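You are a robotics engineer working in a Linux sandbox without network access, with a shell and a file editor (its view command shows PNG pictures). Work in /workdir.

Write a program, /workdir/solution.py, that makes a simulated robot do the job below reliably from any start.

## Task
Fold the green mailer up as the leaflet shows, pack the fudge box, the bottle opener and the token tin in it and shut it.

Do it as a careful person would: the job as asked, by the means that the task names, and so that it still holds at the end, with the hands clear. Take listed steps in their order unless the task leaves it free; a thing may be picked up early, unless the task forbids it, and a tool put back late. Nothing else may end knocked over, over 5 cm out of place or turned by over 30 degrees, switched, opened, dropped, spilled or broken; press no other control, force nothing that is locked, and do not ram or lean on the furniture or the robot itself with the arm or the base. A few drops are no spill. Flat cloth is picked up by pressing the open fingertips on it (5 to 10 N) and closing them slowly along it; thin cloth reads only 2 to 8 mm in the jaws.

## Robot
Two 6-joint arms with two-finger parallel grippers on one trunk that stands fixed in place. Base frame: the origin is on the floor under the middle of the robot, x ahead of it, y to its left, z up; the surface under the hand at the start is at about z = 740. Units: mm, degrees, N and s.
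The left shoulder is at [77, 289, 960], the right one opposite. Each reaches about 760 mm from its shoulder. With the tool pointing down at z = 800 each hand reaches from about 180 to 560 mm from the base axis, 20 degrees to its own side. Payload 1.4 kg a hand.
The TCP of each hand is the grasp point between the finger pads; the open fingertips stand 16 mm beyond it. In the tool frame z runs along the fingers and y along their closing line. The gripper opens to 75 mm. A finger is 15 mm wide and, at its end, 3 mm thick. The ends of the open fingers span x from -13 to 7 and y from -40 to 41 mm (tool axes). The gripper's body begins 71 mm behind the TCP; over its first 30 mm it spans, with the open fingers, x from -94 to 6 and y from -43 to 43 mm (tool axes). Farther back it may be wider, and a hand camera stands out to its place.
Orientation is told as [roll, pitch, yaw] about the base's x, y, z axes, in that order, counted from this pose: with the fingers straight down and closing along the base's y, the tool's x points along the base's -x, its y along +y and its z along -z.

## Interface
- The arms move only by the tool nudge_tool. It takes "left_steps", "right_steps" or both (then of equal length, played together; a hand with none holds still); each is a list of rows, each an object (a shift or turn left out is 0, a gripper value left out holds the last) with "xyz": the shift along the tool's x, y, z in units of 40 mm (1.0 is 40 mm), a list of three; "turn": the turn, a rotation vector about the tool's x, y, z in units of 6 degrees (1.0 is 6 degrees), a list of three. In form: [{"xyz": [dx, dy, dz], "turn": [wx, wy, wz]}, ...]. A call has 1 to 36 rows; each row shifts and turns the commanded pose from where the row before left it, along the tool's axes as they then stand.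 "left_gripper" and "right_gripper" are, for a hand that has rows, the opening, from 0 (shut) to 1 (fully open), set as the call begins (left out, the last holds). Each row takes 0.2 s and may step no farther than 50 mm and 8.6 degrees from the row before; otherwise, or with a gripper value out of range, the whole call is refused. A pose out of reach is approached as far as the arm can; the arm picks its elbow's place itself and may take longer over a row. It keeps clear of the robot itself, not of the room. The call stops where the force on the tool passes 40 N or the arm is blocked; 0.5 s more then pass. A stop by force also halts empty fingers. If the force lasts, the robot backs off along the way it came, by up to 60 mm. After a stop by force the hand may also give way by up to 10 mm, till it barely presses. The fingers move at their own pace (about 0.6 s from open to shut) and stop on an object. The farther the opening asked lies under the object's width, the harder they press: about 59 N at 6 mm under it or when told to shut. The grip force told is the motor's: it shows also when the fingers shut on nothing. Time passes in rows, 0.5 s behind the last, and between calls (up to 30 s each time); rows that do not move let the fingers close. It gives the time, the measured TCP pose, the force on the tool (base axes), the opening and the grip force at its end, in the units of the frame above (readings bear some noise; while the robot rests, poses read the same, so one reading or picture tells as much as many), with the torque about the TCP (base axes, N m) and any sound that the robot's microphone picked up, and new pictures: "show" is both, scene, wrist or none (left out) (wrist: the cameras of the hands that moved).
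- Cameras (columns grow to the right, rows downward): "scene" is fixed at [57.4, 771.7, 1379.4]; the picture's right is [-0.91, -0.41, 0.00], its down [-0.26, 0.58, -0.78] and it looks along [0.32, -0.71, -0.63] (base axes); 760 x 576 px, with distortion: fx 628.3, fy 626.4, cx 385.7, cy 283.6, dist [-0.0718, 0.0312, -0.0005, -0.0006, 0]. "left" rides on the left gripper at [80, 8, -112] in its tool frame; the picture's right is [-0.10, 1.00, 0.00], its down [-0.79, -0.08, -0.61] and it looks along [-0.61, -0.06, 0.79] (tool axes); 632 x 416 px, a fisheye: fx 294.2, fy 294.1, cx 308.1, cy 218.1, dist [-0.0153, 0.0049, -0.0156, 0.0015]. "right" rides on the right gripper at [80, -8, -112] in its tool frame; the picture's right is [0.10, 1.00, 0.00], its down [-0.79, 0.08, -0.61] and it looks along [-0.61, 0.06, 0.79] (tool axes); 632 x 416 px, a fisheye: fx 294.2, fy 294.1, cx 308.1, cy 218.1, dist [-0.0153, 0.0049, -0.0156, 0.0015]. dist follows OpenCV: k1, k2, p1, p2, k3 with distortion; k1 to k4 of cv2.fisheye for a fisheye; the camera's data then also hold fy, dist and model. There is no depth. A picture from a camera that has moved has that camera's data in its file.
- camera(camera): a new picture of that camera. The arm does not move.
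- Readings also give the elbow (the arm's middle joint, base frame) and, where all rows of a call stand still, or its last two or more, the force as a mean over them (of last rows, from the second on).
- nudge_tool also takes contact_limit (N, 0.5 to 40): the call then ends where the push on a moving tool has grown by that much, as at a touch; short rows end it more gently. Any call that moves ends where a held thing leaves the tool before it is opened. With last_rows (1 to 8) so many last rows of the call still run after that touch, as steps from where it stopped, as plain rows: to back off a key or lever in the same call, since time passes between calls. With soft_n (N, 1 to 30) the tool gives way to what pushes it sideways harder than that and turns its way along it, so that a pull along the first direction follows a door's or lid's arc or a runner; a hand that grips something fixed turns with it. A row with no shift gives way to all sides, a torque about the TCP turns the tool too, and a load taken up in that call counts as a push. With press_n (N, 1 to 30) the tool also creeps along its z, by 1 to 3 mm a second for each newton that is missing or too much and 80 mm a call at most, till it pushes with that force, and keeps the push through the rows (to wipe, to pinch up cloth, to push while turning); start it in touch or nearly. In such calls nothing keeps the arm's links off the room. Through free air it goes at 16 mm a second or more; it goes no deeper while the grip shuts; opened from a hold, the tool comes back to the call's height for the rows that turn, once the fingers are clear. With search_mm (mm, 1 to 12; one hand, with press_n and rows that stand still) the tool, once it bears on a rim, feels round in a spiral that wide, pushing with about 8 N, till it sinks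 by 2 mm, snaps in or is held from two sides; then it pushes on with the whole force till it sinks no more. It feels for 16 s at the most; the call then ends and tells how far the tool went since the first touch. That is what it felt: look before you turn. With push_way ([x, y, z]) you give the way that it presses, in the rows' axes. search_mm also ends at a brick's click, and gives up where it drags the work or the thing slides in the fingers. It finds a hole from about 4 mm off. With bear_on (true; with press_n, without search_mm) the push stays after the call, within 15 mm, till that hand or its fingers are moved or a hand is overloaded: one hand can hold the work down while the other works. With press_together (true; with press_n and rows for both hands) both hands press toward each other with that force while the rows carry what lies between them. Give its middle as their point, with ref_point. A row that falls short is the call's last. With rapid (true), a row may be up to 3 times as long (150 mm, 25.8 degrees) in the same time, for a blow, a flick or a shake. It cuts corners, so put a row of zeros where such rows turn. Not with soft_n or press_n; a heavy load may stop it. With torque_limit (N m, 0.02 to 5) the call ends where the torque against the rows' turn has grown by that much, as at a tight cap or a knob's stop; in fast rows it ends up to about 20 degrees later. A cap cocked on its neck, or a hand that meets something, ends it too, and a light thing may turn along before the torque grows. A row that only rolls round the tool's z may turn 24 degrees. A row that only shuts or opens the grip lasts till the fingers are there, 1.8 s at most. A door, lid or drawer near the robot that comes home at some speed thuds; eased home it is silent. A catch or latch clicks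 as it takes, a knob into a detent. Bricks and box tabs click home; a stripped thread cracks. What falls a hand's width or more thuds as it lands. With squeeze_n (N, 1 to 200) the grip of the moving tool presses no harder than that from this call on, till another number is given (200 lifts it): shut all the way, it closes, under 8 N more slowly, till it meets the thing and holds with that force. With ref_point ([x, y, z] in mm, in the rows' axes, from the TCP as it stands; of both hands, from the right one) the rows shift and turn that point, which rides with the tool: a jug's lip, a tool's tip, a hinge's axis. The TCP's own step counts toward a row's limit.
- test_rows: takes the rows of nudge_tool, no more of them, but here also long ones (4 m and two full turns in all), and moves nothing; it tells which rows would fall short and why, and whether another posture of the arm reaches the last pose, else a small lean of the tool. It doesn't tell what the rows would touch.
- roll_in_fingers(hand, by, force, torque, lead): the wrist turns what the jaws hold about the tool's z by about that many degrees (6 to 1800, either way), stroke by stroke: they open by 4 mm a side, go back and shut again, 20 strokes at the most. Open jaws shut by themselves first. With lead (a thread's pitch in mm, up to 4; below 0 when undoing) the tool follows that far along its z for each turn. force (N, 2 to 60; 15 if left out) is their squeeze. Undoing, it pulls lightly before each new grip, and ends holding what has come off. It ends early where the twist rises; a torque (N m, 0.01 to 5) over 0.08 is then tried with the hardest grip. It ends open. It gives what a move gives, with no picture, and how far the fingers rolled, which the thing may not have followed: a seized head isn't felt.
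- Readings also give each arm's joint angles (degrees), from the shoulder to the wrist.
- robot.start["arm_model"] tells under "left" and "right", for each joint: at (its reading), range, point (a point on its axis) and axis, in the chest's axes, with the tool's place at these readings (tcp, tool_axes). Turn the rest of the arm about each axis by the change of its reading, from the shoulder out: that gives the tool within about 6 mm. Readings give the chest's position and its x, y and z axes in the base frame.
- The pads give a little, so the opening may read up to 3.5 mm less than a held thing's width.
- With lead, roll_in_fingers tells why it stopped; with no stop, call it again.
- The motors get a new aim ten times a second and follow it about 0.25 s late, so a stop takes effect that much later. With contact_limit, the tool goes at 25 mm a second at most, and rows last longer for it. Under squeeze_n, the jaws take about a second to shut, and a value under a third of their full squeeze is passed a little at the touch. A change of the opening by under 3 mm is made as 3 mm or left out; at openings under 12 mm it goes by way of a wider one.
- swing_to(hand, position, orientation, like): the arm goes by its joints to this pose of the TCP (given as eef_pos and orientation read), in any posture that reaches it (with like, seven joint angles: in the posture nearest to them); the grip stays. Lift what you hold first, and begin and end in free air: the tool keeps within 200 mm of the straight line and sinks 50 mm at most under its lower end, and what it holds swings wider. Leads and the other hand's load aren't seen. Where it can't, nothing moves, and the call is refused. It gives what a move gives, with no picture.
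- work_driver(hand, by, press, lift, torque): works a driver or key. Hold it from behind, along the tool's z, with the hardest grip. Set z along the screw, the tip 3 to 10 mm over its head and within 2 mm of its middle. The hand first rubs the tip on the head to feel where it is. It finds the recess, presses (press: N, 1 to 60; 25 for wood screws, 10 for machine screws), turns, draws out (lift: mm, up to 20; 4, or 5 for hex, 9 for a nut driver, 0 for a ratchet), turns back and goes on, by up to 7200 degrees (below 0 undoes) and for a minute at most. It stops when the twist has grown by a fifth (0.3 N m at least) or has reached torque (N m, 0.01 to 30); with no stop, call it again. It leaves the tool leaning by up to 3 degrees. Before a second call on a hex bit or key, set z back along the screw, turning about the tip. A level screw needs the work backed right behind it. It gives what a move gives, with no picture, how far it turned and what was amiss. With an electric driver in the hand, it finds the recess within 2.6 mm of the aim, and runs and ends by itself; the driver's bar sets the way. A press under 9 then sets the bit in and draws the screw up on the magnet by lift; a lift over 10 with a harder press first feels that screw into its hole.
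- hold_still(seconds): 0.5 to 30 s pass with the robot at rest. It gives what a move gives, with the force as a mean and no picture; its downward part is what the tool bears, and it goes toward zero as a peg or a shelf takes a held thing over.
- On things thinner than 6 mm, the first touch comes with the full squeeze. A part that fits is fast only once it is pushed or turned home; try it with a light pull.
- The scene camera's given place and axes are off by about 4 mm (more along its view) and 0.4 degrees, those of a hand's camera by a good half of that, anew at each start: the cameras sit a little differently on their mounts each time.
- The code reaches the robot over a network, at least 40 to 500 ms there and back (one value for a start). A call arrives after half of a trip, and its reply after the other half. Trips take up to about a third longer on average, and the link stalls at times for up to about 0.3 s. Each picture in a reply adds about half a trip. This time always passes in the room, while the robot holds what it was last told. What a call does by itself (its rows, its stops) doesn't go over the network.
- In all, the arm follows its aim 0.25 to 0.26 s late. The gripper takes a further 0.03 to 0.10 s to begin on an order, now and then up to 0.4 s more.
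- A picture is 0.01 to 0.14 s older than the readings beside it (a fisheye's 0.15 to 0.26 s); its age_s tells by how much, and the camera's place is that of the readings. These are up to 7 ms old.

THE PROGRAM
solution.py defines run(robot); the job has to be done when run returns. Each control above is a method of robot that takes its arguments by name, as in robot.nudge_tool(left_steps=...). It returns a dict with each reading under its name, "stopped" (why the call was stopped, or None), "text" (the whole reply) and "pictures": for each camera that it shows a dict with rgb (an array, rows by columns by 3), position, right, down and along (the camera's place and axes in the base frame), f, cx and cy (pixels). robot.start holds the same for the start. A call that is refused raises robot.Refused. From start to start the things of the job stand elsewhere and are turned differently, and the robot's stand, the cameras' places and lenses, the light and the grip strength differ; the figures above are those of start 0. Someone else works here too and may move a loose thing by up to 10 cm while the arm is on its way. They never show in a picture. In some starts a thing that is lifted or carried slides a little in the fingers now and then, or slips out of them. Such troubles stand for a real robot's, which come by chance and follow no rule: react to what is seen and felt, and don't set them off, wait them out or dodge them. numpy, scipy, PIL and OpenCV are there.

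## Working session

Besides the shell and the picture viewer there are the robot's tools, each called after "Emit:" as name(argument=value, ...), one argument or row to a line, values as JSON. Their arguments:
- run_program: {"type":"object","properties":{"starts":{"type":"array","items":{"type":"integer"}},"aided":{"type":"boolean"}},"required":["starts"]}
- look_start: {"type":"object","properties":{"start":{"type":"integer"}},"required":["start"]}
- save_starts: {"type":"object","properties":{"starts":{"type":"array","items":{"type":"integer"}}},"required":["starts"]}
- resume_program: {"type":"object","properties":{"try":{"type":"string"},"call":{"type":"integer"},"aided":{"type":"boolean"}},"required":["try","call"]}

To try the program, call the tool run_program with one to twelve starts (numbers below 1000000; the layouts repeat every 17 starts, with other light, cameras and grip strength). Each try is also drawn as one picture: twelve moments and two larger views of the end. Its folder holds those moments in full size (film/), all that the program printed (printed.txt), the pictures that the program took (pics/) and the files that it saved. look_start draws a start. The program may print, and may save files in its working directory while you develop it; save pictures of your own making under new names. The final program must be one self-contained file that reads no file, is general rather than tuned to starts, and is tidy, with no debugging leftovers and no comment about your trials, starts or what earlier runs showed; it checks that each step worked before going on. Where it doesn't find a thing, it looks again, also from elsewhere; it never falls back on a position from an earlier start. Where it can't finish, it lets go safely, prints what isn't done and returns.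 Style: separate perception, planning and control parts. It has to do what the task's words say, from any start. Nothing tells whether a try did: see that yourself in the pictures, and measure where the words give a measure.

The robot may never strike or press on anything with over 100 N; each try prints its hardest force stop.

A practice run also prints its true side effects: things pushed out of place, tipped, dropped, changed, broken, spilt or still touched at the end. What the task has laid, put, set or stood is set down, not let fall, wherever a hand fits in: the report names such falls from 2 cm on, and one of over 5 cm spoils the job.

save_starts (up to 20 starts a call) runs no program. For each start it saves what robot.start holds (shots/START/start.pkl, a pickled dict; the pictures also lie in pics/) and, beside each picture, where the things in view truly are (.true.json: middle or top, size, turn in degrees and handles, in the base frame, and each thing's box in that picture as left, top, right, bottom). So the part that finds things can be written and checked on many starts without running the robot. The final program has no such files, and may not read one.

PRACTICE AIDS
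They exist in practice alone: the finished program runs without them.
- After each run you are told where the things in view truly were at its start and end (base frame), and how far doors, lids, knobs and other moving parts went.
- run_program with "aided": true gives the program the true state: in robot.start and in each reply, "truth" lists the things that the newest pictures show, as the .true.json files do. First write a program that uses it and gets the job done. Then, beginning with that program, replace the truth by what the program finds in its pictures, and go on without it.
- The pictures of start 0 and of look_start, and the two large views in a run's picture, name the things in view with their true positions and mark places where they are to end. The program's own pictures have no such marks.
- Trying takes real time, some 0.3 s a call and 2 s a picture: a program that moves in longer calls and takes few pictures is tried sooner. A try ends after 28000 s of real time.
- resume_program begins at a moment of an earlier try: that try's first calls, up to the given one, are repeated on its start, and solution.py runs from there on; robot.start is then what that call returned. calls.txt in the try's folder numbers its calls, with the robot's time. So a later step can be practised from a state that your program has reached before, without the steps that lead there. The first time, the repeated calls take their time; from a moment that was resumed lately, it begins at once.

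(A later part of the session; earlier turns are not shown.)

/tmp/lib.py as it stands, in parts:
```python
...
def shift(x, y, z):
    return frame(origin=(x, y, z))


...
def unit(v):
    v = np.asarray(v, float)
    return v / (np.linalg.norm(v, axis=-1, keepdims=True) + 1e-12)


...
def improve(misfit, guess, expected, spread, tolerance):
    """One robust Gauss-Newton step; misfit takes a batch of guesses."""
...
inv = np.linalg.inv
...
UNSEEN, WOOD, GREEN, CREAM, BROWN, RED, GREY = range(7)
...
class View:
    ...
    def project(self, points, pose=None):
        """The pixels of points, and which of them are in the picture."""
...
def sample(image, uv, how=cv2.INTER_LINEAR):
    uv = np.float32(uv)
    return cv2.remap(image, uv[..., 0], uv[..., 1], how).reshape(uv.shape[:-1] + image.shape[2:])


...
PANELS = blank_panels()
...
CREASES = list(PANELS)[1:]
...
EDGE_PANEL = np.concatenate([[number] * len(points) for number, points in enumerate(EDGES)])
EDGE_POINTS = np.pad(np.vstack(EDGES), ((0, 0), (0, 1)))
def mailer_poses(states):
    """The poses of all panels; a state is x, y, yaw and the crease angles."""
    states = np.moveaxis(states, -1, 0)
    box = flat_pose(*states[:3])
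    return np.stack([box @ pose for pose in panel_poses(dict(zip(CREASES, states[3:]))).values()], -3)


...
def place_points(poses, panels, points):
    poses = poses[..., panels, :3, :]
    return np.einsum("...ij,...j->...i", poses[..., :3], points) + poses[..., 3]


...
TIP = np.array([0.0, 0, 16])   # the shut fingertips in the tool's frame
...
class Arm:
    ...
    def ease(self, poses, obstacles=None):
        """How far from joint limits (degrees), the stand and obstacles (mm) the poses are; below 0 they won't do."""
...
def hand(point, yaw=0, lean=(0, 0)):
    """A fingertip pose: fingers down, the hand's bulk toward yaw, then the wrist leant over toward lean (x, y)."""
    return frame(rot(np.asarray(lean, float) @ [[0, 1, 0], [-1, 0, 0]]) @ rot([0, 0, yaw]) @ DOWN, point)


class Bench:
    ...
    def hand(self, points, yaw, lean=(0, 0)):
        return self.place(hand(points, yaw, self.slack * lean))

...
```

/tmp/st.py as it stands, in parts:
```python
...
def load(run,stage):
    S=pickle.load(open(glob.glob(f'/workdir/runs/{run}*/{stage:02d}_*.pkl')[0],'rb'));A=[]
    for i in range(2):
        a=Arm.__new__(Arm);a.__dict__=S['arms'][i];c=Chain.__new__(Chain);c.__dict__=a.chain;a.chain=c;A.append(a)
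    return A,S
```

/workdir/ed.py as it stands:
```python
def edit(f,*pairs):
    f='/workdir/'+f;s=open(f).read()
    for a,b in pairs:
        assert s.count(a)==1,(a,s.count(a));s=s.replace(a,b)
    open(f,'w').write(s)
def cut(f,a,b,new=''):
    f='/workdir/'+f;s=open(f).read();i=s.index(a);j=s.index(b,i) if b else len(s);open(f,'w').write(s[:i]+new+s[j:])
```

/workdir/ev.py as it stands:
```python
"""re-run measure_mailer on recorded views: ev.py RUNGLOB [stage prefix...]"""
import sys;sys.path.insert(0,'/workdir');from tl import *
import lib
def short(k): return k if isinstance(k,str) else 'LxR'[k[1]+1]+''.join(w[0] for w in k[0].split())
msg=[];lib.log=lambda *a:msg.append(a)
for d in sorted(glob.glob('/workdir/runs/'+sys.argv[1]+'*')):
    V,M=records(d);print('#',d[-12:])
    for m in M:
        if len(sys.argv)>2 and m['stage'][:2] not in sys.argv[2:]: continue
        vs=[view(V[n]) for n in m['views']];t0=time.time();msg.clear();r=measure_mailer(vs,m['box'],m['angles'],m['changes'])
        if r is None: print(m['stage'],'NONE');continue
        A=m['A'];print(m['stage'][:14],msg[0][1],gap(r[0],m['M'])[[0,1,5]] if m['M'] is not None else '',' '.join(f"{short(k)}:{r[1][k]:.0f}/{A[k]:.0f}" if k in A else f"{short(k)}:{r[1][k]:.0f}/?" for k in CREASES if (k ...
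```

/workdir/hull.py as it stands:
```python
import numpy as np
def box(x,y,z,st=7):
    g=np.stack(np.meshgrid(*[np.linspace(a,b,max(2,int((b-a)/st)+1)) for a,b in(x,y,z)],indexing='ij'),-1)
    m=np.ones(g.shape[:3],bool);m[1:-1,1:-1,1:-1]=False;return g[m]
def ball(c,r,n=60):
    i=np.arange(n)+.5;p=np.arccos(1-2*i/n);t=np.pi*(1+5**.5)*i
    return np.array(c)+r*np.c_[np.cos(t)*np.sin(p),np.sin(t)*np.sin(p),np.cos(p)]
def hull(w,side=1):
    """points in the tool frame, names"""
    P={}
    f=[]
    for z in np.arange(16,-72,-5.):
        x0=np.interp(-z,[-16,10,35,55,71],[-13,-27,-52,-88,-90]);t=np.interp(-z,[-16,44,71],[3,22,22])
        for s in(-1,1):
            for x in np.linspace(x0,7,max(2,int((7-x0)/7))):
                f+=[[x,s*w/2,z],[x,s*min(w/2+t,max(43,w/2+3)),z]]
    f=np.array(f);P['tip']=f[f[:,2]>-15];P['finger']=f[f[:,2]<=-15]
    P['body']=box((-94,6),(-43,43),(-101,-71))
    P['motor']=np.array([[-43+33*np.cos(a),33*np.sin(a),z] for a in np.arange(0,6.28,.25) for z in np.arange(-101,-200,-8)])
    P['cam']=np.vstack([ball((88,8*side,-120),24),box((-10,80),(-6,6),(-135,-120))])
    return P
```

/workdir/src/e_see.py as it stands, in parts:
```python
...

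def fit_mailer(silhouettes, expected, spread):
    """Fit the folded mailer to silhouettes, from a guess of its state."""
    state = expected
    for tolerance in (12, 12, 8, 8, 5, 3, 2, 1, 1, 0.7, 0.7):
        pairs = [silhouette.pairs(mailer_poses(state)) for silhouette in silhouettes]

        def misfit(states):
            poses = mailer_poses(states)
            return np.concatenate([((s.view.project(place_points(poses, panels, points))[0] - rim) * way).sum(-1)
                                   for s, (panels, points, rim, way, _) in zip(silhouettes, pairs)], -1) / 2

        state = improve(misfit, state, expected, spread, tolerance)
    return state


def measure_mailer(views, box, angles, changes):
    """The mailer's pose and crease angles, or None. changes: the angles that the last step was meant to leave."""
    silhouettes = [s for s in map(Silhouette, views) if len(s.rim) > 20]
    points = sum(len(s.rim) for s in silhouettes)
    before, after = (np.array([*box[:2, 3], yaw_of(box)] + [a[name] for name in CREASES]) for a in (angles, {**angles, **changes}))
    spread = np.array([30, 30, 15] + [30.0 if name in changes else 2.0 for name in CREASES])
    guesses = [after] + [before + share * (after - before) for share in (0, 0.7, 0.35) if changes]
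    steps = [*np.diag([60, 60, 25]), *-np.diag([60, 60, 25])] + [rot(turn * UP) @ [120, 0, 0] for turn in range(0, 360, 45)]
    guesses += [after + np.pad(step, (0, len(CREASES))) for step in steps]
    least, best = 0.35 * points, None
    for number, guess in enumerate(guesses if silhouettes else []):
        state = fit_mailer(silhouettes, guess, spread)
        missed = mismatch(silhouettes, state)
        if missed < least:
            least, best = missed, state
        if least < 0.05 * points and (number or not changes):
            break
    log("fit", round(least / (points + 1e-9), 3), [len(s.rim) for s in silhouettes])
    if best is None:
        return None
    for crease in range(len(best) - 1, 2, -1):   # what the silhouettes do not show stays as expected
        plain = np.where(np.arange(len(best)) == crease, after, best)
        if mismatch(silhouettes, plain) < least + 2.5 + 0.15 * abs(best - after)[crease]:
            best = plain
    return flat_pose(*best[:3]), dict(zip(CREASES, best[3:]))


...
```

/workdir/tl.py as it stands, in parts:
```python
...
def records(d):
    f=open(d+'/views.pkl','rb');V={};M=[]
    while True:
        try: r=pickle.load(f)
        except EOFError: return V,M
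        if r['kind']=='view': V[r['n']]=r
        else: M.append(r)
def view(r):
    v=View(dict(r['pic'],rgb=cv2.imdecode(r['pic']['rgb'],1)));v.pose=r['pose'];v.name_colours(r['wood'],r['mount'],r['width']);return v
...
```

View /tmp/v.png

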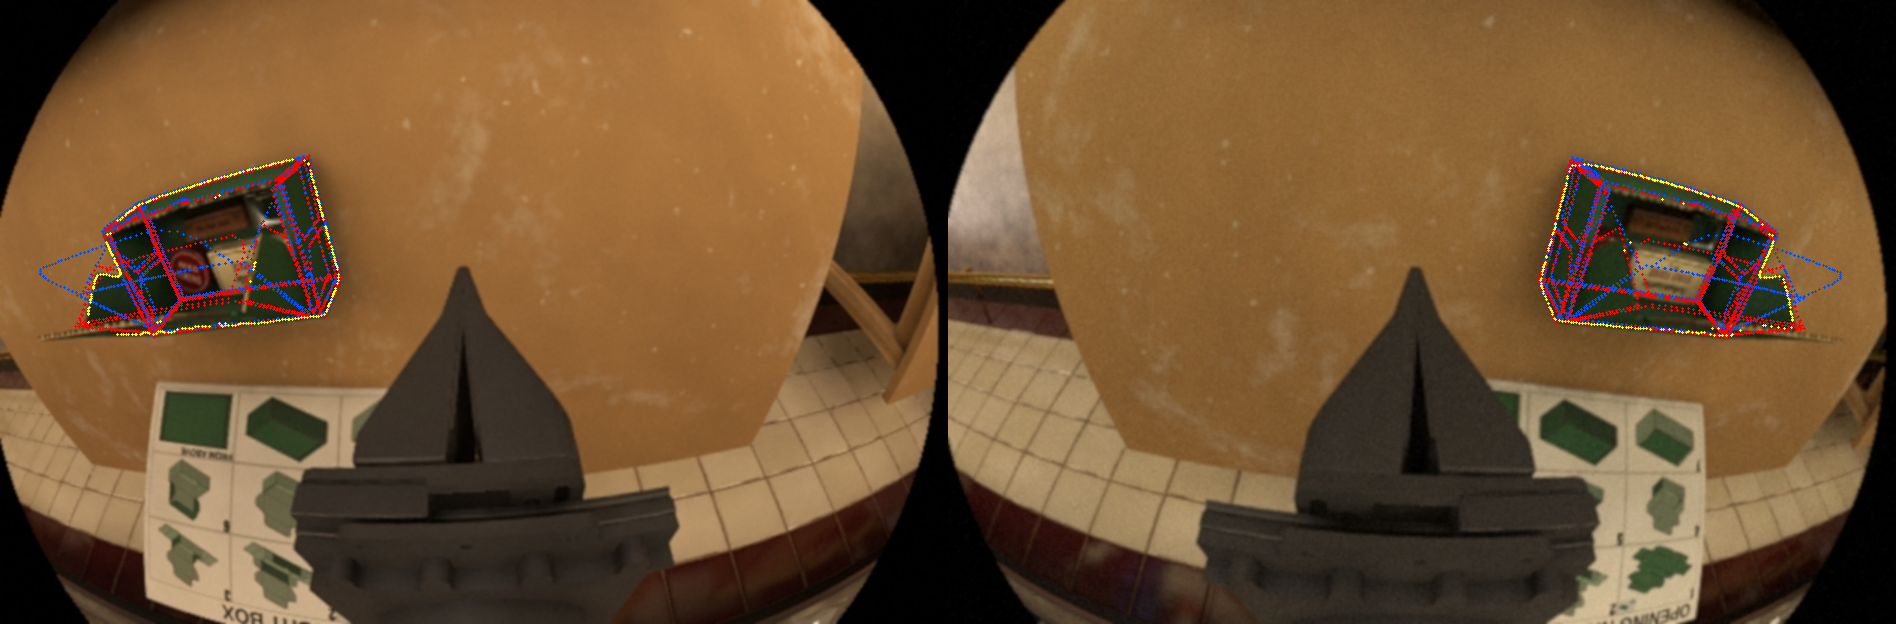

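```bash
cd /workdir && echo "18:"; sed -n 84,100p runs/052_start18/log.txt | cut -c1-200; echo "31:"; sed -n 62,76p runs/052_start31/log.txt | cut -c1-200; echo ...; sed -n 345,385p runs/052_start31/log.txt | cut -c1-160
```

```text
18:
175.8 SEEN [422.4, 39.1] -56.2  cpu 0.4
   ERR [-0.2, 1.1, -0.2] {}
spot [-120.0, 195.0, 2.6]
spot [45.0, -105.0, 2.6]
186.3 slid [-3.9  0.1  0. ] [472.8, 253.3, 744.2] lag [-26.2, 0.6, -1.6] w 0.0 F [14, 12] M=[430.0, 30.0, 742.0, -46.0, 0]
186.3 slid [0.8 0.4 0. ] [389.5, -87.0, 744.2] lag [5.6, 2.3, -1.6] w 0.0 F [14, 12] M=[430.0, 30.0, 742.0, -46.0, 0]
188.4 slid [-5.  -0.4  0. ] [396.8, 239.5, 744.3] lag [-23.7, -3.3, -1.7] w 0.0 F [17, 14] M=[427.0, 16.0, 742.0, -30.0, 0]
188.4 slid [2.2 1.7 0. ] [423.6, -109.8, 744.5] lag [9.4, 8.9, -1.9] w 0.0 F [17, 14] M=[427.0, 16.0, 742.0, -30.0, 0]
STOP stopped in row 7 (left hand): the force on the tool passed its limit at 40 N (the readings are from after the stop); the commanded pose is now the measured one []
TROUBLE stopped in row 7 (left hand): the force on the tool passed its limit at 40 N (the readings are from after the stop); the commanded pose is now the measured one
fit 0.0 [471, 465]
203.4 SEEN [427.1, 3.7] -13.9  cpu 0.7
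   ERR [-0.5, -0.3, 0.0] {}
spot [-75.0, 225.0, 2.6]
spot [0.0, -75.0, 2.6]
213.4 slid [-1.9 -0.6  0. ] [401.2, 240.8, 744.5] lag [-12.5, -4.1, -1.9] w 0.0 F [16, 10] M=[431.0, 3.0, 742.0, -13.0, 0]
213.4 slid [0.1 0.5 0. ] [413.8, -74.9, 744.9] lag [0.5, 3.3, -2.3] w 0.0 F [16, 10] M=[431.0, 3.0, 742.0, -13.0, 0]
31:
== 01 turn the blank 142.7
spot [180.0, 30.0, 2.6]
spot [-195.0, 30.0, 2.6]
155.3 slid [ 1.9 -0.6  0. ] [448.5, 228.7, 744.3] lag [12.5, -3.8, -1.7] w 0.0 F [11, 15] M=[497.0, 49.0, 742.0, 100.0, 0]
155.3 slid [-5.  -0.4  0. ] [503.1, -147.4, 745.4] lag [-38.9, -2.8, -2.8] w 0.0 F [11, 15] M=[497.0, 49.0, 742.0, 100.0, 0]
157.6 slid [ 1.9 -1.3  0. ] [504.9, 221.4, 744.6] lag [0.1, -4.7, -2.0] w 0.0 F [12, 18] M=[481.0, 38.0, 742.0, 80.0, 0]
157.6 slid [-5.  -0.5  0. ] [405.9, -140.0, 745.3] lag [-14.4, -0.7, -2.7] w 0.0 F [12, 18] M=[481.0, 38.0, 742.0, 80.0, 0]
STOP stopped in row 4 (right hand): the force on the tool passed its limit at 40 N (the readings are from after the stop); the commanded pose is now the measured one []
TROUBLE stopped in row 4 (right hand): the force on the tool passed its limit at 40 N (the readings are from after the stop); the commanded pose is now the measured one
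fit 0.0 [436, 495]
173.0 SEEN [488.0, 35.8] 77.3  cpu 1.0
   ERR [-0.5, -0.0, -0.3] {}
spot [120.0, 180.0, 2.6]
spot [-150.0, 0.0, 2.6]
184.6 slid [ 1.  -0.9  0. ] [360.0, 221.5, 744.6] lag [6.9, -5.8, -2.0] w 0.0 F [12, 16] M=[481.0, 38.0, 742.0, 71.0, 0]
...
approach bottle opener 0.78 [-0.5, -4.4, 0.0, 0.0, 0.0, 0.0]
   item err bottle opener [-1.7, -2.0, -0.6] z 748.0 tilt 0
787.9 at item [-8.5, -0.3, 5.8] lag [-0.5, 0.3, -0.3] w 54.0 F [6, 2] L back ear=89.5 L front ear=89.5 L inner=85.7 L outer=89.6 L top=93.6 M=[406.0, -2.0, 741.
791.2 gripped [-8.1, -0.8, 4.6] lag [-0.9, 0.8, 0.9] w 23.6 F [5, 3] L back ear=89.5 L front ear=89.5 L inner=85.7 L outer=89.6 L top=93.6 M=[406.0, -2.0, 741.0
in hand 0.46 [2.0, 2.0, 0.0, -0.0, -0.0, 2.0]
fit 0.03 [397]
798.5 SEEN [415.5, 0.7] -88.7  cpu 0.2
   ERR [-0.3, -0.3, -0.3] {'Lt': [90, 94], 'Li': [90, 86], 'Rt': [90, 93], 'Ri': [90, 86]}
802.9 above [-16.0, -24.1, 93.4] lag [7.0, 3.7, -3.3] w 23.6 F [4, 9] L back ear=89.5 L front ear=89.5 L inner=85.7 L outer=89.6 L top=93.6 M=[406.0, -2.0, 741.
809.0 in [-8.5, -20.8, 30.6] lag [-0.5, 0.4, -0.4] w 23.6 F [2, 1] L back ear=89.5 L front ear=89.5 L inner=85.7 L outer=89.6 L top=93.6 M=[406.0, -2.0, 741.0, 
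810.8 down [-8.5, -21.9, 14.3] lag [-0.5, 1.5, -7.2] w 23.6 F [1, 5] L back ear=89.5 L front ear=89.5 L inner=85.7 L outer=89.6 L top=93.6 M=[406.0, -2.0, 741.0
in box 0.38 [-13.0, -22.0, 2.6] 178.0
spot bottle opener 0.4 [393.7, 5.4] 90.0
spot bottle opener 0.33 [396.3, -14.8] -86.0
spot bottle opener 0.21 [713.5, -21.2] 88.0
spot bottle opener 0.23 [189.8, 417.6] 96.0
spot bottle opener 0.38 [403.9, 17.7] 74.0
spot bottle opener 0.37 [394.7, 23.0] 88.0
TROUBLE the bottle opener is not found
fit 0.03 [383, 385]
854.3 SEEN [415.6, 1.2] -88.8  cpu 0.4
   ERR [-1.2, 0.1, -0.4] {'Lt': [90, 94], 'Li': [90, 86], 'Rt': [90, 93], 'Ri': [90, 86]}
== 13 pack the token tin 854.3
approach token tin 0.84 [0.0, 3.0, 0.0, 0.0, 0.0, 0.0]
   item err token tin [-1.0, 0.7, 47.4] z 748.0 tilt 0
867.2 at item [-4.4, -2.7, 4.3] lag [2.9, 0.1, 1.2] w 75.0 F [6, 2] L back ear=89.5 L front ear=89.5 L inner=85.7 L outer=89.6 L top=93.6 M=[407.0, -2.0, 741.0,
870.3 gripped [-2.1, -3.6, 3.7] lag [0.6, 1.0, 1.8] w 52.0 F [6, 3] L back ear=89.5 L front ear=89.5 L inner=85.7 L outer=89.6 L top=93.6 M=[407.0, -2.0, 741.0,
in hand 0.66 [1.0, 2.0, 0.0, -0.0, 0.0, 0.0]
fit 0.02 [385]
874.4 SEEN [415.3, -0.3] -88.7  cpu 0.2
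   ERR [-1.5, -1.4, -0.3] {'Lt': [90, 94], 'Li': [90, 86], 'Rt': [90, 93], 'Ri': [90, 86]}
878.2 above [59.4, -4.1, 95.6] lag [-1.1, 1.1, -1.5] w 52.0 F [4, 6] L inner=85.7 L top=93.6 M=[407.0, -2.0, 741.0, -89.0, 0] R back ear=89.5 R inner=86.0 R out
887.8 in [59.6, 14.5, 35.9] lag [-1.4, -1.0, 0.6] w 52.0 F [5, 3] L back ear=89.5 L inner=85.7 L top=93.6 M=[407.0, -2.0, 741.0, -89.0, 0] R back ear=89.5 R inn
889.7 down [60.3, 19.0, 15.5] lag [-2.0, 0.7, -1.3] w 52.0 F [4, 6] L back ear=89.5 L inner=85.7 L outer=89.6 M=[407.0, -2.0, 741.0, -89.0, 0] R back ear=89.5 R
in box 0.61 [56.1, 21.6, 2.6] 120.0
   item err token tin [-0.0, 2.3, 45.6] z 751.0 tilt 0
fit 0.03 [388, 389]
900.9 SEEN [416.3, 1.3] -88.7  cpu 0.3
   ERR [-0.6, 0.3, -0.3] {'Lt': [90, 94], 'Li': [90, 86], 'Rt': [90, 93], 'Ri': [90, 86]}
== 14 crease the lid 900.9
909.8 creasing [13.9, 83.4, 215.4] lag [1.1, 1.4, 6.3] w 0.0 F [0, 9] L back ear=89.5 L top=93.6 M=[407.0, -2.0, 741.0, -89.0, 0] R back ear=89.5 R inner=86.0 R
```

```bash
cd /workdir && ./sg 052_start32 10 14 "M,L outer,L wall top,L inner" | cut -c1-190 | tail -62; for r in 050 051 052; do cat runs/${r}_start*/log.txt | grep "^fit" | awk '{printf "%s ", $2}' | tr ' ' '\n' | sort -n | uniq -c | awk '{printf "%s:%s ", $2,$1}'; echo; done
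```

```text
643 dragged [93.9 -5.6 19.4] lag [1.1 -4.4 -4.7] w 9.9 F [25 27] Li=99.7
645.7 open [95.5 -7 27.6] lag [-0.5 -3 -0.6] w 45.6 F [5 28] Li=98.4 Lo=89.6
655.1 pressed [88.3 -10.4 63.5] lag [2.7 0.4 1.5] w 0 F [20 27] Li=86.4 Lo=90.4 M=[434 -7 741 -91 0]
660.7 SEEN [421.4 -2.6] -91.5 front:88 back:90 Lo:142 Lt:151
   ERR [0.8 -0.6 -0.9] {'Lo': [142 90] 'Lt': [151 95] 'Li': [90 86] 'Rt': [90 93] 'Ri': [90 86]}
== 11 pack the fudge box 660.7
approach fudge box 0.84 [-2.2 -0.3 0 0 0 0]
   item err fudge box [5.3 0.8 179.5] z 748 tilt 0
669.3 at item [-7.3 -0.4 7.8] lag [-0.7 0.4 -2.3] w 74.8 F [2 6] M=[434 -7 742 -91 0]
672 gripped [-7.6 -0.2 5.7] lag [-0.4 0.2 -0.2] w 47.6 F [2 6] 
in hand 0.36 [5 -1 0 0 0 0]
678.8 SEEN [421.6 -1.6] -91.5 
   ERR [1 0.5 -1] {'Lo': [142 90] 'Lt': [151 95] 'Li': [90 86] 'Rt': [90 93] 'Ri': [90 86]}
681.6 above [-34.1 -4.3 92.1] lag [-1.9 4.6 1.2] w 47.6 F [7 5] Li=85.5 Lo=89.6
689.4 in [-33.6 18.1 35.7] lag [-2.4 -2.3 -0.1] w 47.6 F [5 5] Li=85.6 M=[434 -7 743 -91 2]
691 down [-34.1 21.1 12.7] lag [-1.9 0.5 0.4] w 47.6 F [7 5] M=[434 -7 743 -91 1]
in box 0.78 [-24 20 2.6] 0.0
   item err fudge box [-0.4 -1.3 179.1] z 751 tilt 0
701.1 SEEN [421.9 -3.2] -90.3 
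   ERR [1.3 -0.1 -0.7] {'Lo': [142 90] 'Lt': [151 94] 'Li': [90 86] 'Rt': [90 93] 'Ri': [90 86]}
== 12 pack the bottle opener 701.1
approach bottle opener 0.77 [-4.8 -1.5 0 0 0 0]
   item err bottle opener [-2.8 -0.7 0.5] z 748 tilt 0
710.5 at item [-9.1 -0.1 7.3] lag [0.1 0.1 -1.8] w 54.1 F [6 2] M=[434 -8 741 -90 0]
713.2 gripped [-9.9 1.3 5.6] lag [0.9 -1.3 -0.1] w 23.5 F [6 4] 
in hand 0.48 [3 -3 0 0 -0 -4]
718.8 SEEN [422.3 -3.3] -90.2 
   ERR [1.7 -0.3 -0.6] {'Lo': [142 90] 'Lt': [151 94] 'Li': [90 86] 'Rt': [90 93] 'Ri': [90 86]}
723.3 above [-9.7 -27.9 89] lag [1.9 3.8 1.1] w 23.5 F [5 9] 
731.1 in [-6.2 -26.8 29.8] lag [-1.6 2.7 0.4] w 23.5 F [4 10] 
732.7 down [-9.3 -23.8 7.4] lag [1.5 -0.4 -0.3] w 23.5 F [4 2] Li=85.7 M=[433 -8 741 -90 0]
in box 0.5 [-18 -26 2.6] -176.0
   item err bottle opener [-0.5 -1.8 -0.7] z 751 tilt 0
743.5 SEEN [418.7 -2.5] -88.8 
   ERR [1.1 -0.5 -0.3] {'Lo': [143 90] 'Lt': [151 94] 'Li': [90 86] 'Ri': [90 86]}
== 13 pack the token tin 743.5
approach token tin 0.86 [1 -1 0 0 0 0]
   item err token tin [0.2 0.7 165.5] z 748 tilt 0
754.5 at item [-2.1 -1.9 4.3] lag [0.6 -0.7 1.2] w 75.1 F [3 2] M=[431 -7 741 -89 0]
757 gripped [-2.5 -1.9 3.9] lag [1 -0.7 1.6] w 52 F [3 4] 
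TROUBLE  6 (right hand): the held thing left the tool; the commanded pose is now the measured one
770.4 SEEN [419.9 -2.6] -88.4 
   ERR [2.3 -0.6 0.1] {'Lo': [143 90] 'Lt': [151 94] 'Li': [90 86] 'Ri': [90 86]}
approach token tin 0.09 [-37 62 0 0 0 0]
spot token tin 0.93 [371 -290] 0.0
778.6 SEEN [419.3 -2.3] -88.3 
   ERR [1.7 -0.2 0.2] {'Lo': [143 90] 'Lt': [151 94] 'Li': [90 86] 'Ri': [90 86]}
approach token tin 0.86 [-1 -1 0 0 0 0]
   item err token tin [-1 1.5 138.5] z 748 tilt 0
788.1 at item [-3.1 -3.7 6.4] lag [2.5 0.8 -0.9] w 74.8 F [5 2] 
790.7 gripped [-3.8 -4.1 4.7] lag [3.3 1.1 0.8] w 51.7 F [4 2] 
in hand 0.65 [0 2 -0 -0 0 0]
793.2 SEEN [420.2 -2.9] -88.5 
   ERR [2.6 -0.9 -0] {'Lo': [143 90] 'Lt': [151 94] 'Li': [90 86] 'Ri': [90 86]}
796.1 above [57.8 -5.1 91.3] lag [0.2 2.3 2.8] w 51.7 F [4 6] 
803.9 in [55.6 15.4 36] lag [2.4 -1.7 0.6] w 51.7 F [3 7] 
805.5 down [57.1 17.8 15.3] lag [0.8 2 -1] w 51.7 F [3 8] 
in box 0.68 [50.7 22.6 2.6] 100.0
   item err token tin [0.4 0.6 137.2] z 751 tilt 0
815.2 SEEN [418.9 -2.7] -88.5 
   ERR [1.3 -0.6 0] {'Lo': [143 90] 'Lt': [151 94] 'Li': [90 86] 'Ri': [90 86]}
== 14 crease the lid 815.2
0.0:20 0.01:19 0.02:23 0.03:12 0.04:9 0.05:4 0.06:2 0.07:3 0.08:2 0.1:1 0.11:1 0.12:1 0.15:1 
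0.0:25 0.01:32 0.02:22 0.03:12 0.04:6 0.05:5 0.06:2 0.09:1 0.1:1 0.35:6 
0.0:23 0.01:17 0.02:13 0.03:14 0.04:14 0.05:7 0.06:2 0.07:3 0.08:4 0.09:3 0.1:2 0.11:4 0.13:1 0.14:1 0.17:1 0.19:1 0.35:1 
```

```bash
cd /workdir && cat plan.py | head -60; cat > /tmp/look.py <<'E'
import sys;sys.path.insert(0,'/workdir');from tl import *
d=glob.glob('/workdir/runs/052_start38')[0];V,M=records(d);m=[m for m in M if m['stage'][:2]=='15'][-1];v=view(V[m['views'][0]])
st=pickle.load(open('/workdir/shots/0/start.pkl','rb'));arm=Arm('left',st)
A=dict(m['A']);A.update(front=89,back=89)
res=[]
for x in (400,430,460,490,520):
 for y in (200,230,270):
  for z in (940,980):
   for yaw in (-75,-60,-45,-30,-15,0):
    P=hand([x,y,z],yaw);e=arm.ease(P[None])[0]
    if e<5: continue
    cam=P@shift(*-TIP)@arm.mount;out=[]
    for lid,tuck in ((36,-3),(52,22),(67,30),(48,55),(91,88)):
        A.update(lid=lid,tuck=tuck);s=np.array([430,0,-90]+[A.get(k,89) for k in CREASES]);ps=mailer_poses(s);pts=place_points(ps,EDGE_PANEL,EDGE_POINTS)
        uv,seen=v.project(pts,cam);ok=seen&(sample(v.colours,uv[None],cv2.INTER_NEAREST)[0]!=UNSEEN)
        eye=(inv(ps)@cam[:,3])[EDGE_PANEL,:3];ang=np.abs(unit(eye-EDGE_POINTS)[:,2]);t=EDGE_PANEL==list(PANELS).index('tuck')
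        out.append((ok.mean(),ok[t].mean(),ang[t].min()))
    out=np.array(out);res.append((out[:,1].min()*out[:,0].min()*min(out[0,2],0.35),x,y,z,yaw,e,out[:,0].min(),out[:,1].min(),out[:4,2].round(2).tolist()))
for r in sorted(res,key=lambda r:-r[0])[:14]: print(np.round(r[:8],2),r[8])
E
python3 /tmp/look.py
```

```text
"""interactive clearance helper"""
import sys,pickle;sys.path.insert(0,'/workdir');sys.path.insert(0,'/tmp')
from lib import *
from hull import hull,ball
np.set_printoptions(precision=0,suppress=True,linewidth=160)
ST=pickle.load(open('/workdir/shots/16/start.pkl','rb'));ARM={1:Arm('right',ST),-1:Arm('left',ST)}
def polydist(o,p):
    a=o[None];b=np.roll(o,-1,0)[None];p=p[:,None];t=np.clip(((p-a)*(b-a)).sum(-1)/((b-a)**2).sum(-1),0,1)
    d=np.linalg.norm(p-a-t[...,None]*(b-a),axis=-1).min(1)
    c=((a[...,1]>p[...,1])!=(b[...,1]>p[...,1]))&(p[...,0]<(b[...,0]-a[...,0])*(p[...,1]-a[...,1])/(b[...,1]-a[...,1]+1e-9)+a[...,0])
    return np.where(c.sum(1)%2,0,d)
def cloud(side,pose,w=0):
    a=ARM[side];q,m=a.joints_for(pose[None]);q=q[0];T=pose@shift(*-TIP)
    C={k:apply(T,v) for k,v in hull(w,-side).items()}
    P,pts,ax=a.chain.links(q);off=T[:3,3]-P[:3,3];j4,el=pts[3]+off,pts[2]+off;wr=apply(T,[-43,0,-166]);out=ax[4]*np.sign(ax[4]@(pts[4]+off-wr))
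    for n,c,r in(('j5m',wr+65*out,35),('j5n',j4+50*out,30),('j4',j4,35),('f1',j4+.2*(el-j4),32),('f2',j4+.45*(el-j4),32)): C[n]=ball(c,r,150)
    marg=np.minimum(q-a.chain.limits[:,0],a.chain.limits[:,1]-q)
    return C,m[0],marg
def clear(side,pose,box,angles,names=('lid','tuck',('wing',1),('wing',-1)),w=0,skip=('tip',)):
    C,m,marg=cloud(side,pose,w);PP=panel_poses(angles);best=(99,'')
    for k,c in C.items():
        if k in skip: continue
        for n in names:
            L=apply(inv(box@PP[n]),c);L=L[np.abs(L[:,2])<best[0]]
            if len(L):
                d=np.hypot(L[:,2]-1.3,polydist(np.array(PANELS[n][3]),L[:,:2])).min()
                if d<best[0]: best=(d,f'{k}-{n if isinstance(n,str) else n[0]}')
        if c[:,2].min()-740<best[0] and k!='finger': best=(c[:,2].min()-740,k+'-table')
        d=np.linalg.norm(np.maximum(0,np.maximum(c-[163,440,855],[-200,-440,815]-c)),axis=-1).min()-22
        if d<best[0]: best=(d,k+'-stand')
    return best[0],best[1],m,marg.min(),marg.argmin()+1
def show(*a,**k):
    r=clear(*a,**k);return f'{r[0]:.0f}:{r[1]} j{r[4]}:{r[3]:.0f}'+(f' MISS{r[2]:.0f}' if r[2]>1 else '')
p0=np.array([[-3,0,5,12],[-25,0,-35,25],[-43,25,-85,30],[-43,-25,-85,30],[-70,0,-85,28],[-43,0,-130,32],[85,8,-118,25],[30,0,-118,20],[-43,0,-166,35]],float)
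RAD=np.r_[p0[:,3],35,30,35,36,45,45];NM=['tip','fing','bodyA','bodyB','bodyC','motor','cam','boom','j5','j5m','j5n','j4','fore1','fore2','fore3']
def sph(side,pose):
    a=ARM[side];q=a.joints_for(pose[None])[0][0]
    P,pts,ax=a.chain.links(q);c=apply(P,p0[:,:3]*[1,-side,1])
    j4,el=pts[3],pts[2];w=c[8];out=ax[4]*np.sign(ax[4]@(pts[4]-w))
    return np.vstack([c,w+65*out,j4+50*out,j4,j4+.2*(el-j4),j4+.45*(el-j4),j4+.7*(el-j4)])
def apart(L,R):
    d=np.linalg.norm(sph(-1,L)[:,None]-sph(1,R),axis=-1)-RAD[:,None]-RAD;i=np.unravel_index(d.argmin(),d.shape)
    return f'{d.min():.0f}:{NM[i[0]]}-{NM[i[1]]}'
[  0.  400.  230.  940.  -30.    6.9   1.    1. ] [0.03, 0.39, 0.52, 0.47]
[  0.  400.  200.  940.  -30.    6.    0.9   1. ] [0.03, 0.42, 0.55, 0.51]
[  0.  400.  270.  940.  -30.    7.7   1.    1. ] [0.03, 0.36, 0.48, 0.44]
[  0.  400.  200.  940.  -45.    6.4   0.6   0.3] [0.06, 0.42, 0.53, 0.49]
[  0.  400.  200.  940.  -15.    5.8   1.    1. ] [0.01, 0.43, 0.58, 0.53]
[  0.  400.  230.  940.  -15.    6.7   1.    1. ] [0.01, 0.4, 0.54, 0.5]
[  0.  400.  230.  940.  -45.    7.4   0.6   0.3] [0.06, 0.39, 0.5, 0.45]
[  0.  400.  270.  940.  -15.    7.4   1.    1. ] [0.01, 0.37, 0.5, 0.46]
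[  0.  400.  270.  940.  -45.    8.3   0.6   0.1] [0.06, 0.36, 0.46, 0.42]
[  0.  400.  200.  940.    0.    6.    1.    0.9] [0.0, 0.44, 0.6, 0.56]
[  0.  400.  230.  940.    0.    6.8   1.    0.9] [0.0, 0.41, 0.56, 0.52]
[  0.  400.  270.  940.    0.    7.4   1.    0.7] [0.0, 0.38, 0.52, 0.48]
[  0.  400.  200.  940.  -75.    8.    0.2   0. ] [0.14, 0.43, 0.5, 0.45]
[  0.  400.  200.  940.  -60.    7.1   0.3   0. ] [0.1, 0.42, 0.52, 0.47]
```

```bash
cd /workdir && cat > /tmp/look.py <<'E'
import sys;sys.path.insert(0,'/workdir');from tl import *
import itertools
d=glob.glob('/workdir/runs/052_start38')[0];V,M=records(d);m=[m for m in M if m['stage'][:2]=='15'][-1];v=view(V[m['views'][0]])
st=pickle.load(open('/workdir/shots/0/start.pkl','rb'));arm=Arm('left',st)
A=dict(m['A']);A.update(front=89,back=89)
res=[];S=[]
for lid,tuck in ((37,-3),(52,22),(67,30),(48,55)):
    A.update(lid=lid,tuck=tuck);ps=mailer_poses(np.array([430,0,-90]+[A.get(k,89) for k in CREASES]));S.append((ps,place_points(ps,EDGE_PANEL,EDGE_POINTS)))
t=EDGE_PANEL==list(PANELS).index('tuck')
G=[(g,hand(g[:3],g[3],g[4:])) for g in itertools.product((370,410,450,490),(190,230,270),(900,940,980),(-60,-45,-30,-15,0,30),(-15,0,15),(-15,0,15,30))]
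E_=arm.ease(np.array([p for g,p in G]))
for (g,P),e in zip(G,E_):
    if e<0: continue
    cam=P@shift(*-TIP)@arm.mount;out=[]
    for ps,pts in S:
        uv,seen=v.project(pts,cam);ok=seen&(sample(v.colours,uv[None],cv2.INTER_NEAREST)[0]!=UNSEEN)
        c=cam[:3,3];hit=c+(pts-c)*((c[2]-740)/(c[2]-pts[:,2]))[:,None];ok&=(np.abs(hit[:,1])<480)&(hit[:,0]>300)&(hit[:,0]<680)
        eye=(inv(ps)@cam[:,3])[EDGE_PANEL,:3];ang=np.abs(unit(eye-EDGE_POINTS)[:,2])
        out.append((ok.mean(),ok[t].mean(),ang[t].mean()))
    out=np.array(out);res.append((out[:,1].min()*out[:,0].min()*min(out[0,2],0.35),*g,e,out[:,0].min(),out[:,1].min(),out[:4,2].round(2).tolist(),cam[:3,3].round()))
np.set_printoptions(precision=2)
for r in sorted(res,key=lambda r:-r[0])[:14]: print(np.round(r[:10],2),r[10:])
E
python3 /tmp/look.py
```

```text
[  0.21 490.   190.   980.   -60.   -15.     0.     8.92   0.97   0.62] ([0.35, 0.64, 0.65, 0.59], array([ 425.,  264., 1095.]))
[  0.2  490.   230.   980.   -45.   -15.   -15.     4.03   0.97   0.66] ([0.31, 0.64, 0.68, 0.63], array([ 406.,  260., 1102.]))
[  0.19 490.   190.   980.   -45.   -15.     0.     7.27   0.97   0.63] ([0.31, 0.63, 0.67, 0.61], array([ 408.,  253., 1090.]))
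[  0.18 490.   190.   980.   -30.   -15.     0.     6.14   0.96   0.69] ([0.27, 0.64, 0.69, 0.64], array([ 394.,  237., 1087.]))
[  0.18 490.   230.   980.   -60.   -15.     0.    11.39   0.95   0.58] ([0.32, 0.58, 0.6, 0.54], array([ 425.,  304., 1095.]))
[  0.17 490.   190.   980.   -60.   -15.    15.    15.84   0.96   0.6 ] ([0.3, 0.56, 0.58, 0.51], array([ 428.,  293., 1072.]))
[  0.17 490.   270.   980.   -45.   -15.   -15.     8.5    0.93   0.66] ([0.28, 0.59, 0.63, 0.57], array([ 406.,  300., 1102.]))
[  0.17 450.   190.   980.   -45.   -15.     0.    12.79   0.99   0.9 ] ([0.19, 0.6, 0.69, 0.64], array([ 368.,  253., 1090.]))
[  0.17 490.   230.   980.   -45.   -15.     0.     9.81   0.97   0.64] ([0.28, 0.58, 0.62, 0.56], array([ 408.,  293., 1090.]))
[  0.17 450.   190.   980.   -30.   -15.   -15.     4.     0.99   0.98] ([0.18, 0.66, 0.76, 0.73], array([ 353.,  205., 1095.]))
[  0.17 490.   190.   940.   -45.   -15.   -15.     9.12   0.93   0.62] ([0.29, 0.63, 0.67, 0.61], array([ 406.,  220., 1062.]))
[  0.17 450.   190.   980.   -45.   -15.   -15.     4.75   0.95   0.79] ([0.22, 0.67, 0.75, 0.71], array([ 366.,  220., 1102.]))
[  0.17 370.   190.   940.     0.   -15.     0.    26.27   0.98   0.79] ([0.21, 0.42, 0.69, 0.66], array([ 260.,  199., 1043.]))
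[  0.16 450.   190.   980.   -60.   -15.     0.    13.82   0.98   0.7 ] ([0.24, 0.61, 0.67, 0.62], array([ 385.,  264., 1095.]))
```

```bash
cd /workdir && cp -r src src_052 && python3 - <<'E'
from ed import *
edit('src/e_see.py',
('def fit_mailer(silhouettes, expected, spread):','def fit_mailer(silhouettes, expected, spread, bounds):'),
('        state = improve(misfit, state, expected, spread, tolerance)\n    return state','        state = np.clip(improve(misfit, state, expected, spread, tolerance), *bounds)\n    return state'),
('''    guesses = [after] + [before''','''    bounds = (np.minimum(before, after) - np.pad([300, 300, 180], (0, len(CREASES)), constant_values=22),
              np.maximum(before, after) + np.pad([300, 300, 180], (0, len(CREASES)), constant_values=14))
    guesses = [after] + [before'''),
('fit_mailer(silhouettes, guess, spread)','fit_mailer(silhouettes, guess, spread, bounds)'))
E
./mk -16 0 99 free nodry; (python3 ev.py 052_start3 > /tmp/e1.txt &  python3 ev.py 052_start1 > /tmp/e2.txt; wait); cat /tmp/e1.txt /tmp/e2.txt | grep -v "^0[0-6]\|^1[123]" | sed -E 's/ [LR][ti]:9[0-9]\/(9[345]|8[56])//g'| cut -c1-150
```

```text
# /052_start31
07 fold the le 0.019 [-0.8 -0.4 -0.4] front:86/? back:84/? Lbe:84/81 0.3s 
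08 fold the ri 0.014 [ 0.   1.  -0.4] front:83/? back:85/? Lbe:84/81 0.3s 
09 roll the ri 0.037 [0.4 1.4 0.4] front:88/? back:89/? Lbe:84/81 0.3s 
10 roll the le 0.036 [ 1.9  0.5 -0.4] front:88/? back:90/? 0.3s 
14 crease the  0.035 [ 0.8  0.3 -0.1] lid:51/? 0.3s 
15 fold the wi 0.079 [ 0.7  0.6 -0. ] lid:36/? Rw:93/87 1.8s 
16 crease the  0.014 [-0.7  1.6 -0.5] lid:67/? tuck:30/? Rw:93/88 0.3s 
17 tuck the li 0.004 [1.  3.  0.2] tuck:42/54 Rw:93/88 0.1s 
17 tuck the li 0.015 [-0.6 -0.1  0.3] lid:91/? tuck:88/? Rw:93/89 0.3s 
# /052_start32
07 fold the le 0.077 [ 0.3 -2.2 -0.2] front:84/? back:83/? 2.2s 
08 fold the ri 0.083 [-0.2 -0.4 -0.3] front:83/? back:83/? 2.0s 
09 roll the ri 0.044 [ 0.4 -0.6 -0.3] front:88/? back:88/? 0.6s 
10 roll the le 0.051 [1.1 0.1 0.2] front:88/? back:89/? Lo:-4/? Lt:8/1 1.5s 
10 roll the le 0.043 [ 0.6 -0.9 -0.9] front:88/? back:90/? 0.2s 
14 crease the  0.065 [1.8 0.5 0.2] lid:51/? Lo:143/90 Lt:151/95 2.4s 
15 fold the wi 0.14 [ 1.1  0.5 -0.3] lid:37/? tuck:-4/-1 Lo:143/90 Lt:151/94 2.4s 
16 crease the  0.016 [ 1.5  1.1 -0.3] Lo:143/90 Lt:151/94 0.4s 
17 tuck the li 0.013 [ 0.2  7.4 -0. ] lid:48/50 tuck:37/55 Lo:143/90 Lt:151/94 0.2s 
17 tuck the li 0.04 [ 0.8  1.3 -0. ] lid:47/? Lo:143/90 Lt:151/94 0.4s 
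17 tuck the li 0.044 [ 0.7 -1.8 -0.3] tuck:68/58 Lt:151/94 0.1s 
17 tuck the li 0.036 [ 1.1  0.  -0.1] tuck:88/? Lo:143/90 Lt:151/94 0.5s 
# /052_start38
07 fold the le 0.041 [ 0.2 -1.  -0. ] front:86/? back:82/? 0.4s 
08 fold the ri 0.101 [ 0.4 -0.2 -0.4] front:83/? back:83/? 2.3s 
09 roll the ri 0.043 [ 0.7 -0.3 -0. ] front:88/? back:89/? 0.7s 
10 roll the le 0.041 [ 3.  -0.6  0.3] front:87/? back:91/? Rfe:93/90 0.3s 
14 crease the  0.054 [1.2 0.5 0.1] lid:51/? Rfe:93/90 2.3s 
15 fold the wi 0.165 [ 1.7 -0.8  0.4] lid:39/? tuck:-13/-3 Lw:98/87 Rfe:93/90 2.4s 
17 tuck the lid in NONE
# /052_start18
07 fold the le 0.068 [ 0.4 -1.2  0.4] front:85/? back:82/? 1.6s 
08 fold the ri 0.027 [0.1 0.5 0.2] front:83/? back:83/? 0.2s 
09 roll the ri 0.048 [ 1.8 -0.3 -0.2] front:88/? back:90/? 0.3s 
10 roll the le 0.036 [ 2.2 -1.4  0.2] front:88/? back:91/? 0.2s 
14 crease the  0.048 [ 2.5 -0.  -0.3] lid:49/? 0.2s 
15 fold the wi 0.178 [ 2.1 -0.1 -0. ] lid:39/? tuck:-12/-2 Lw:99/87 1.6s 
17 tuck the li 0.146 [ 2.3  1.6 -0.5] tuck:32/1 1.1s 
17 tuck the li 0.082 [0.9 1.5 0.3] tuck:-2/1 2.0s 
17 tuck the li 0.087 [0.7 1.  0.1] tuck:-2/1 1.4s 
17 tuck the li 0.098 [0.6 1.  0.2] tuck:-2/1 1.5s 
17 tuck the li 0.103 [0.6 0.8 0.2] tuck:-2/1 1.6s 
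```

```bash
cd /workdir && ./sg 052_start32 10 11 "M,L outer,L wall top,L inner" | cut -c1-190 | head -24; grep -n "" runs/052_start32/calls.txt | awk -F'[: ]+' '$3>560 && $3<590' | cut -c1-170 | head -20
```

```text
== 10 roll the left side 573.0
582.4 tipped [47.6 -60.8 51.6] lag [-5.8 -0.2 0.7] w 2.4 F [3 6] M=[433 -5 754 -90 7]
TROUBLE  5 (left hand):  40 N 
597.7 SEEN [421.3 0.3] -90.5 front:88 back:89 Lo:-3 Lt:6
   ERR [0.7 0.3 -0] {'Lt': [6 1] 'Rt': [90 93] 'Ri': [90 86]}
607.9 tipped [42.9 -63.9 51.9] lag [-1.2 2.9 0.5] w 2.4 F [1 6] M=[431 -8 754 -91 7]
609.4 under [215.6 -18 8.5] lag [0.4 3 0.5] w 0 F [5 6] M=[431 -7 754 -91 8]
611.8 down [34.7 -62.1 45.5] lag [0.3 1.1 -1.5] w 30.6 F [5 6] Li=2.8 Lo=3.6 M=[433 -6 745 -91 2]
622.8 pinned [41 -17.1 5.3] lag [3 2.1 -1.3] w 0 F [4 27] Li=3.2 Lo=6.9 M=[432 -8 741 -91 0]
626 raised [123.9 -15.9 78] lag [1.1 0.9 -3] w 0 F [4 27] Lo=69.2
629.3 rolling -2 [91.5 -17.4 69.9] lag [1.3 7.4 0.6] w 47.3 F [5 28] Li=9.3 Lo=90.4 M=[433 -8 741 -91 0]
631.9 rolling -1 [74 -7.6 65.8] lag [4.2 -2.4 -4.5] w 47.3 F [6 27] Li=9.7
633.5 rolling 0 [74.4 -6.9 59.5] lag [3.1 -3.1 -2.6] w 47.3 F [6 27] 
635.1 rolling 0.1 [74 -6.5 49.5] lag [3.1 -3.5 -3.5] w 47.3 F [7 27] Li=14.7
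636.5 rolling 0.2 [73.1 -6.7 33.8] lag [3.9 -3.3 -0.8] w 47.3 F [6 28] Li=32.5
637.8 near [82.5 -6.2 25.5] lag [4 -3.8 -6.2] w 26.2 F [9 27] Li=59.7
639.6 shut [91.4 -4.9 26.7] lag [3.6 -5.1 -1.7] w 8.5 F [8 28] Li=110.5 Lo=90
641.4 tilt [94.5 -5.5 24.9] lag [0.5 -4.5 -2.4] w 9.9 F [12 27] Li=105.3 Lo=90.4 M=[434 -8 741 -91 0]
  TXT 643 heard: click click
643 dragged [93.9 -5.6 19.4] lag [1.1 -4.4 -4.7] w 9.9 F [25 27] Li=99.7
645.7 open [95.5 -7 27.6] lag [-0.5 -3 -0.6] w 45.6 F [5 28] Li=98.4 Lo=89.6
655.1 pressed [88.3 -10.4 63.5] lag [2.7 0.4 1.5] w 0 F [20 27] Li=86.4 Lo=90.4 M=[434 -7 741 -91 0]
660.7 SEEN [421.4 -2.6] -91.5 front:88 back:90 Lo:142 Lt:151
   ERR [0.8 -0.6 -0.9] {'Lo': [142 90] 'Lt': [151 95] 'Li': [90 86] 'Rt': [90 93] 'Ri': [90 86]}
348:348 562.3 s nudge_tool
349:349 563.3 s nudge_tool
350:350 564.3 s nudge_tool
351:351 565.4 s nudge_tool
352:352 567.2 s nudge_tool
353:353 569.6 s nudge_tool
354:354 573.0 s nudge_tool
355:355 573.0 s camera
356:356 573.2 s camera
357:357 578.1 s nudge_tool
358:358 579.9 s nudge_tool
359:359 581.0 s nudge_tool
360:360 582.4 s nudge_tool
361:361 584.1 s nudge_tool
362:362 584.8 s swing_to
363:363 585.6 s swing_to
364:364 588.0 s nudge_tool
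365:365 589.5 s nudge_tool
```

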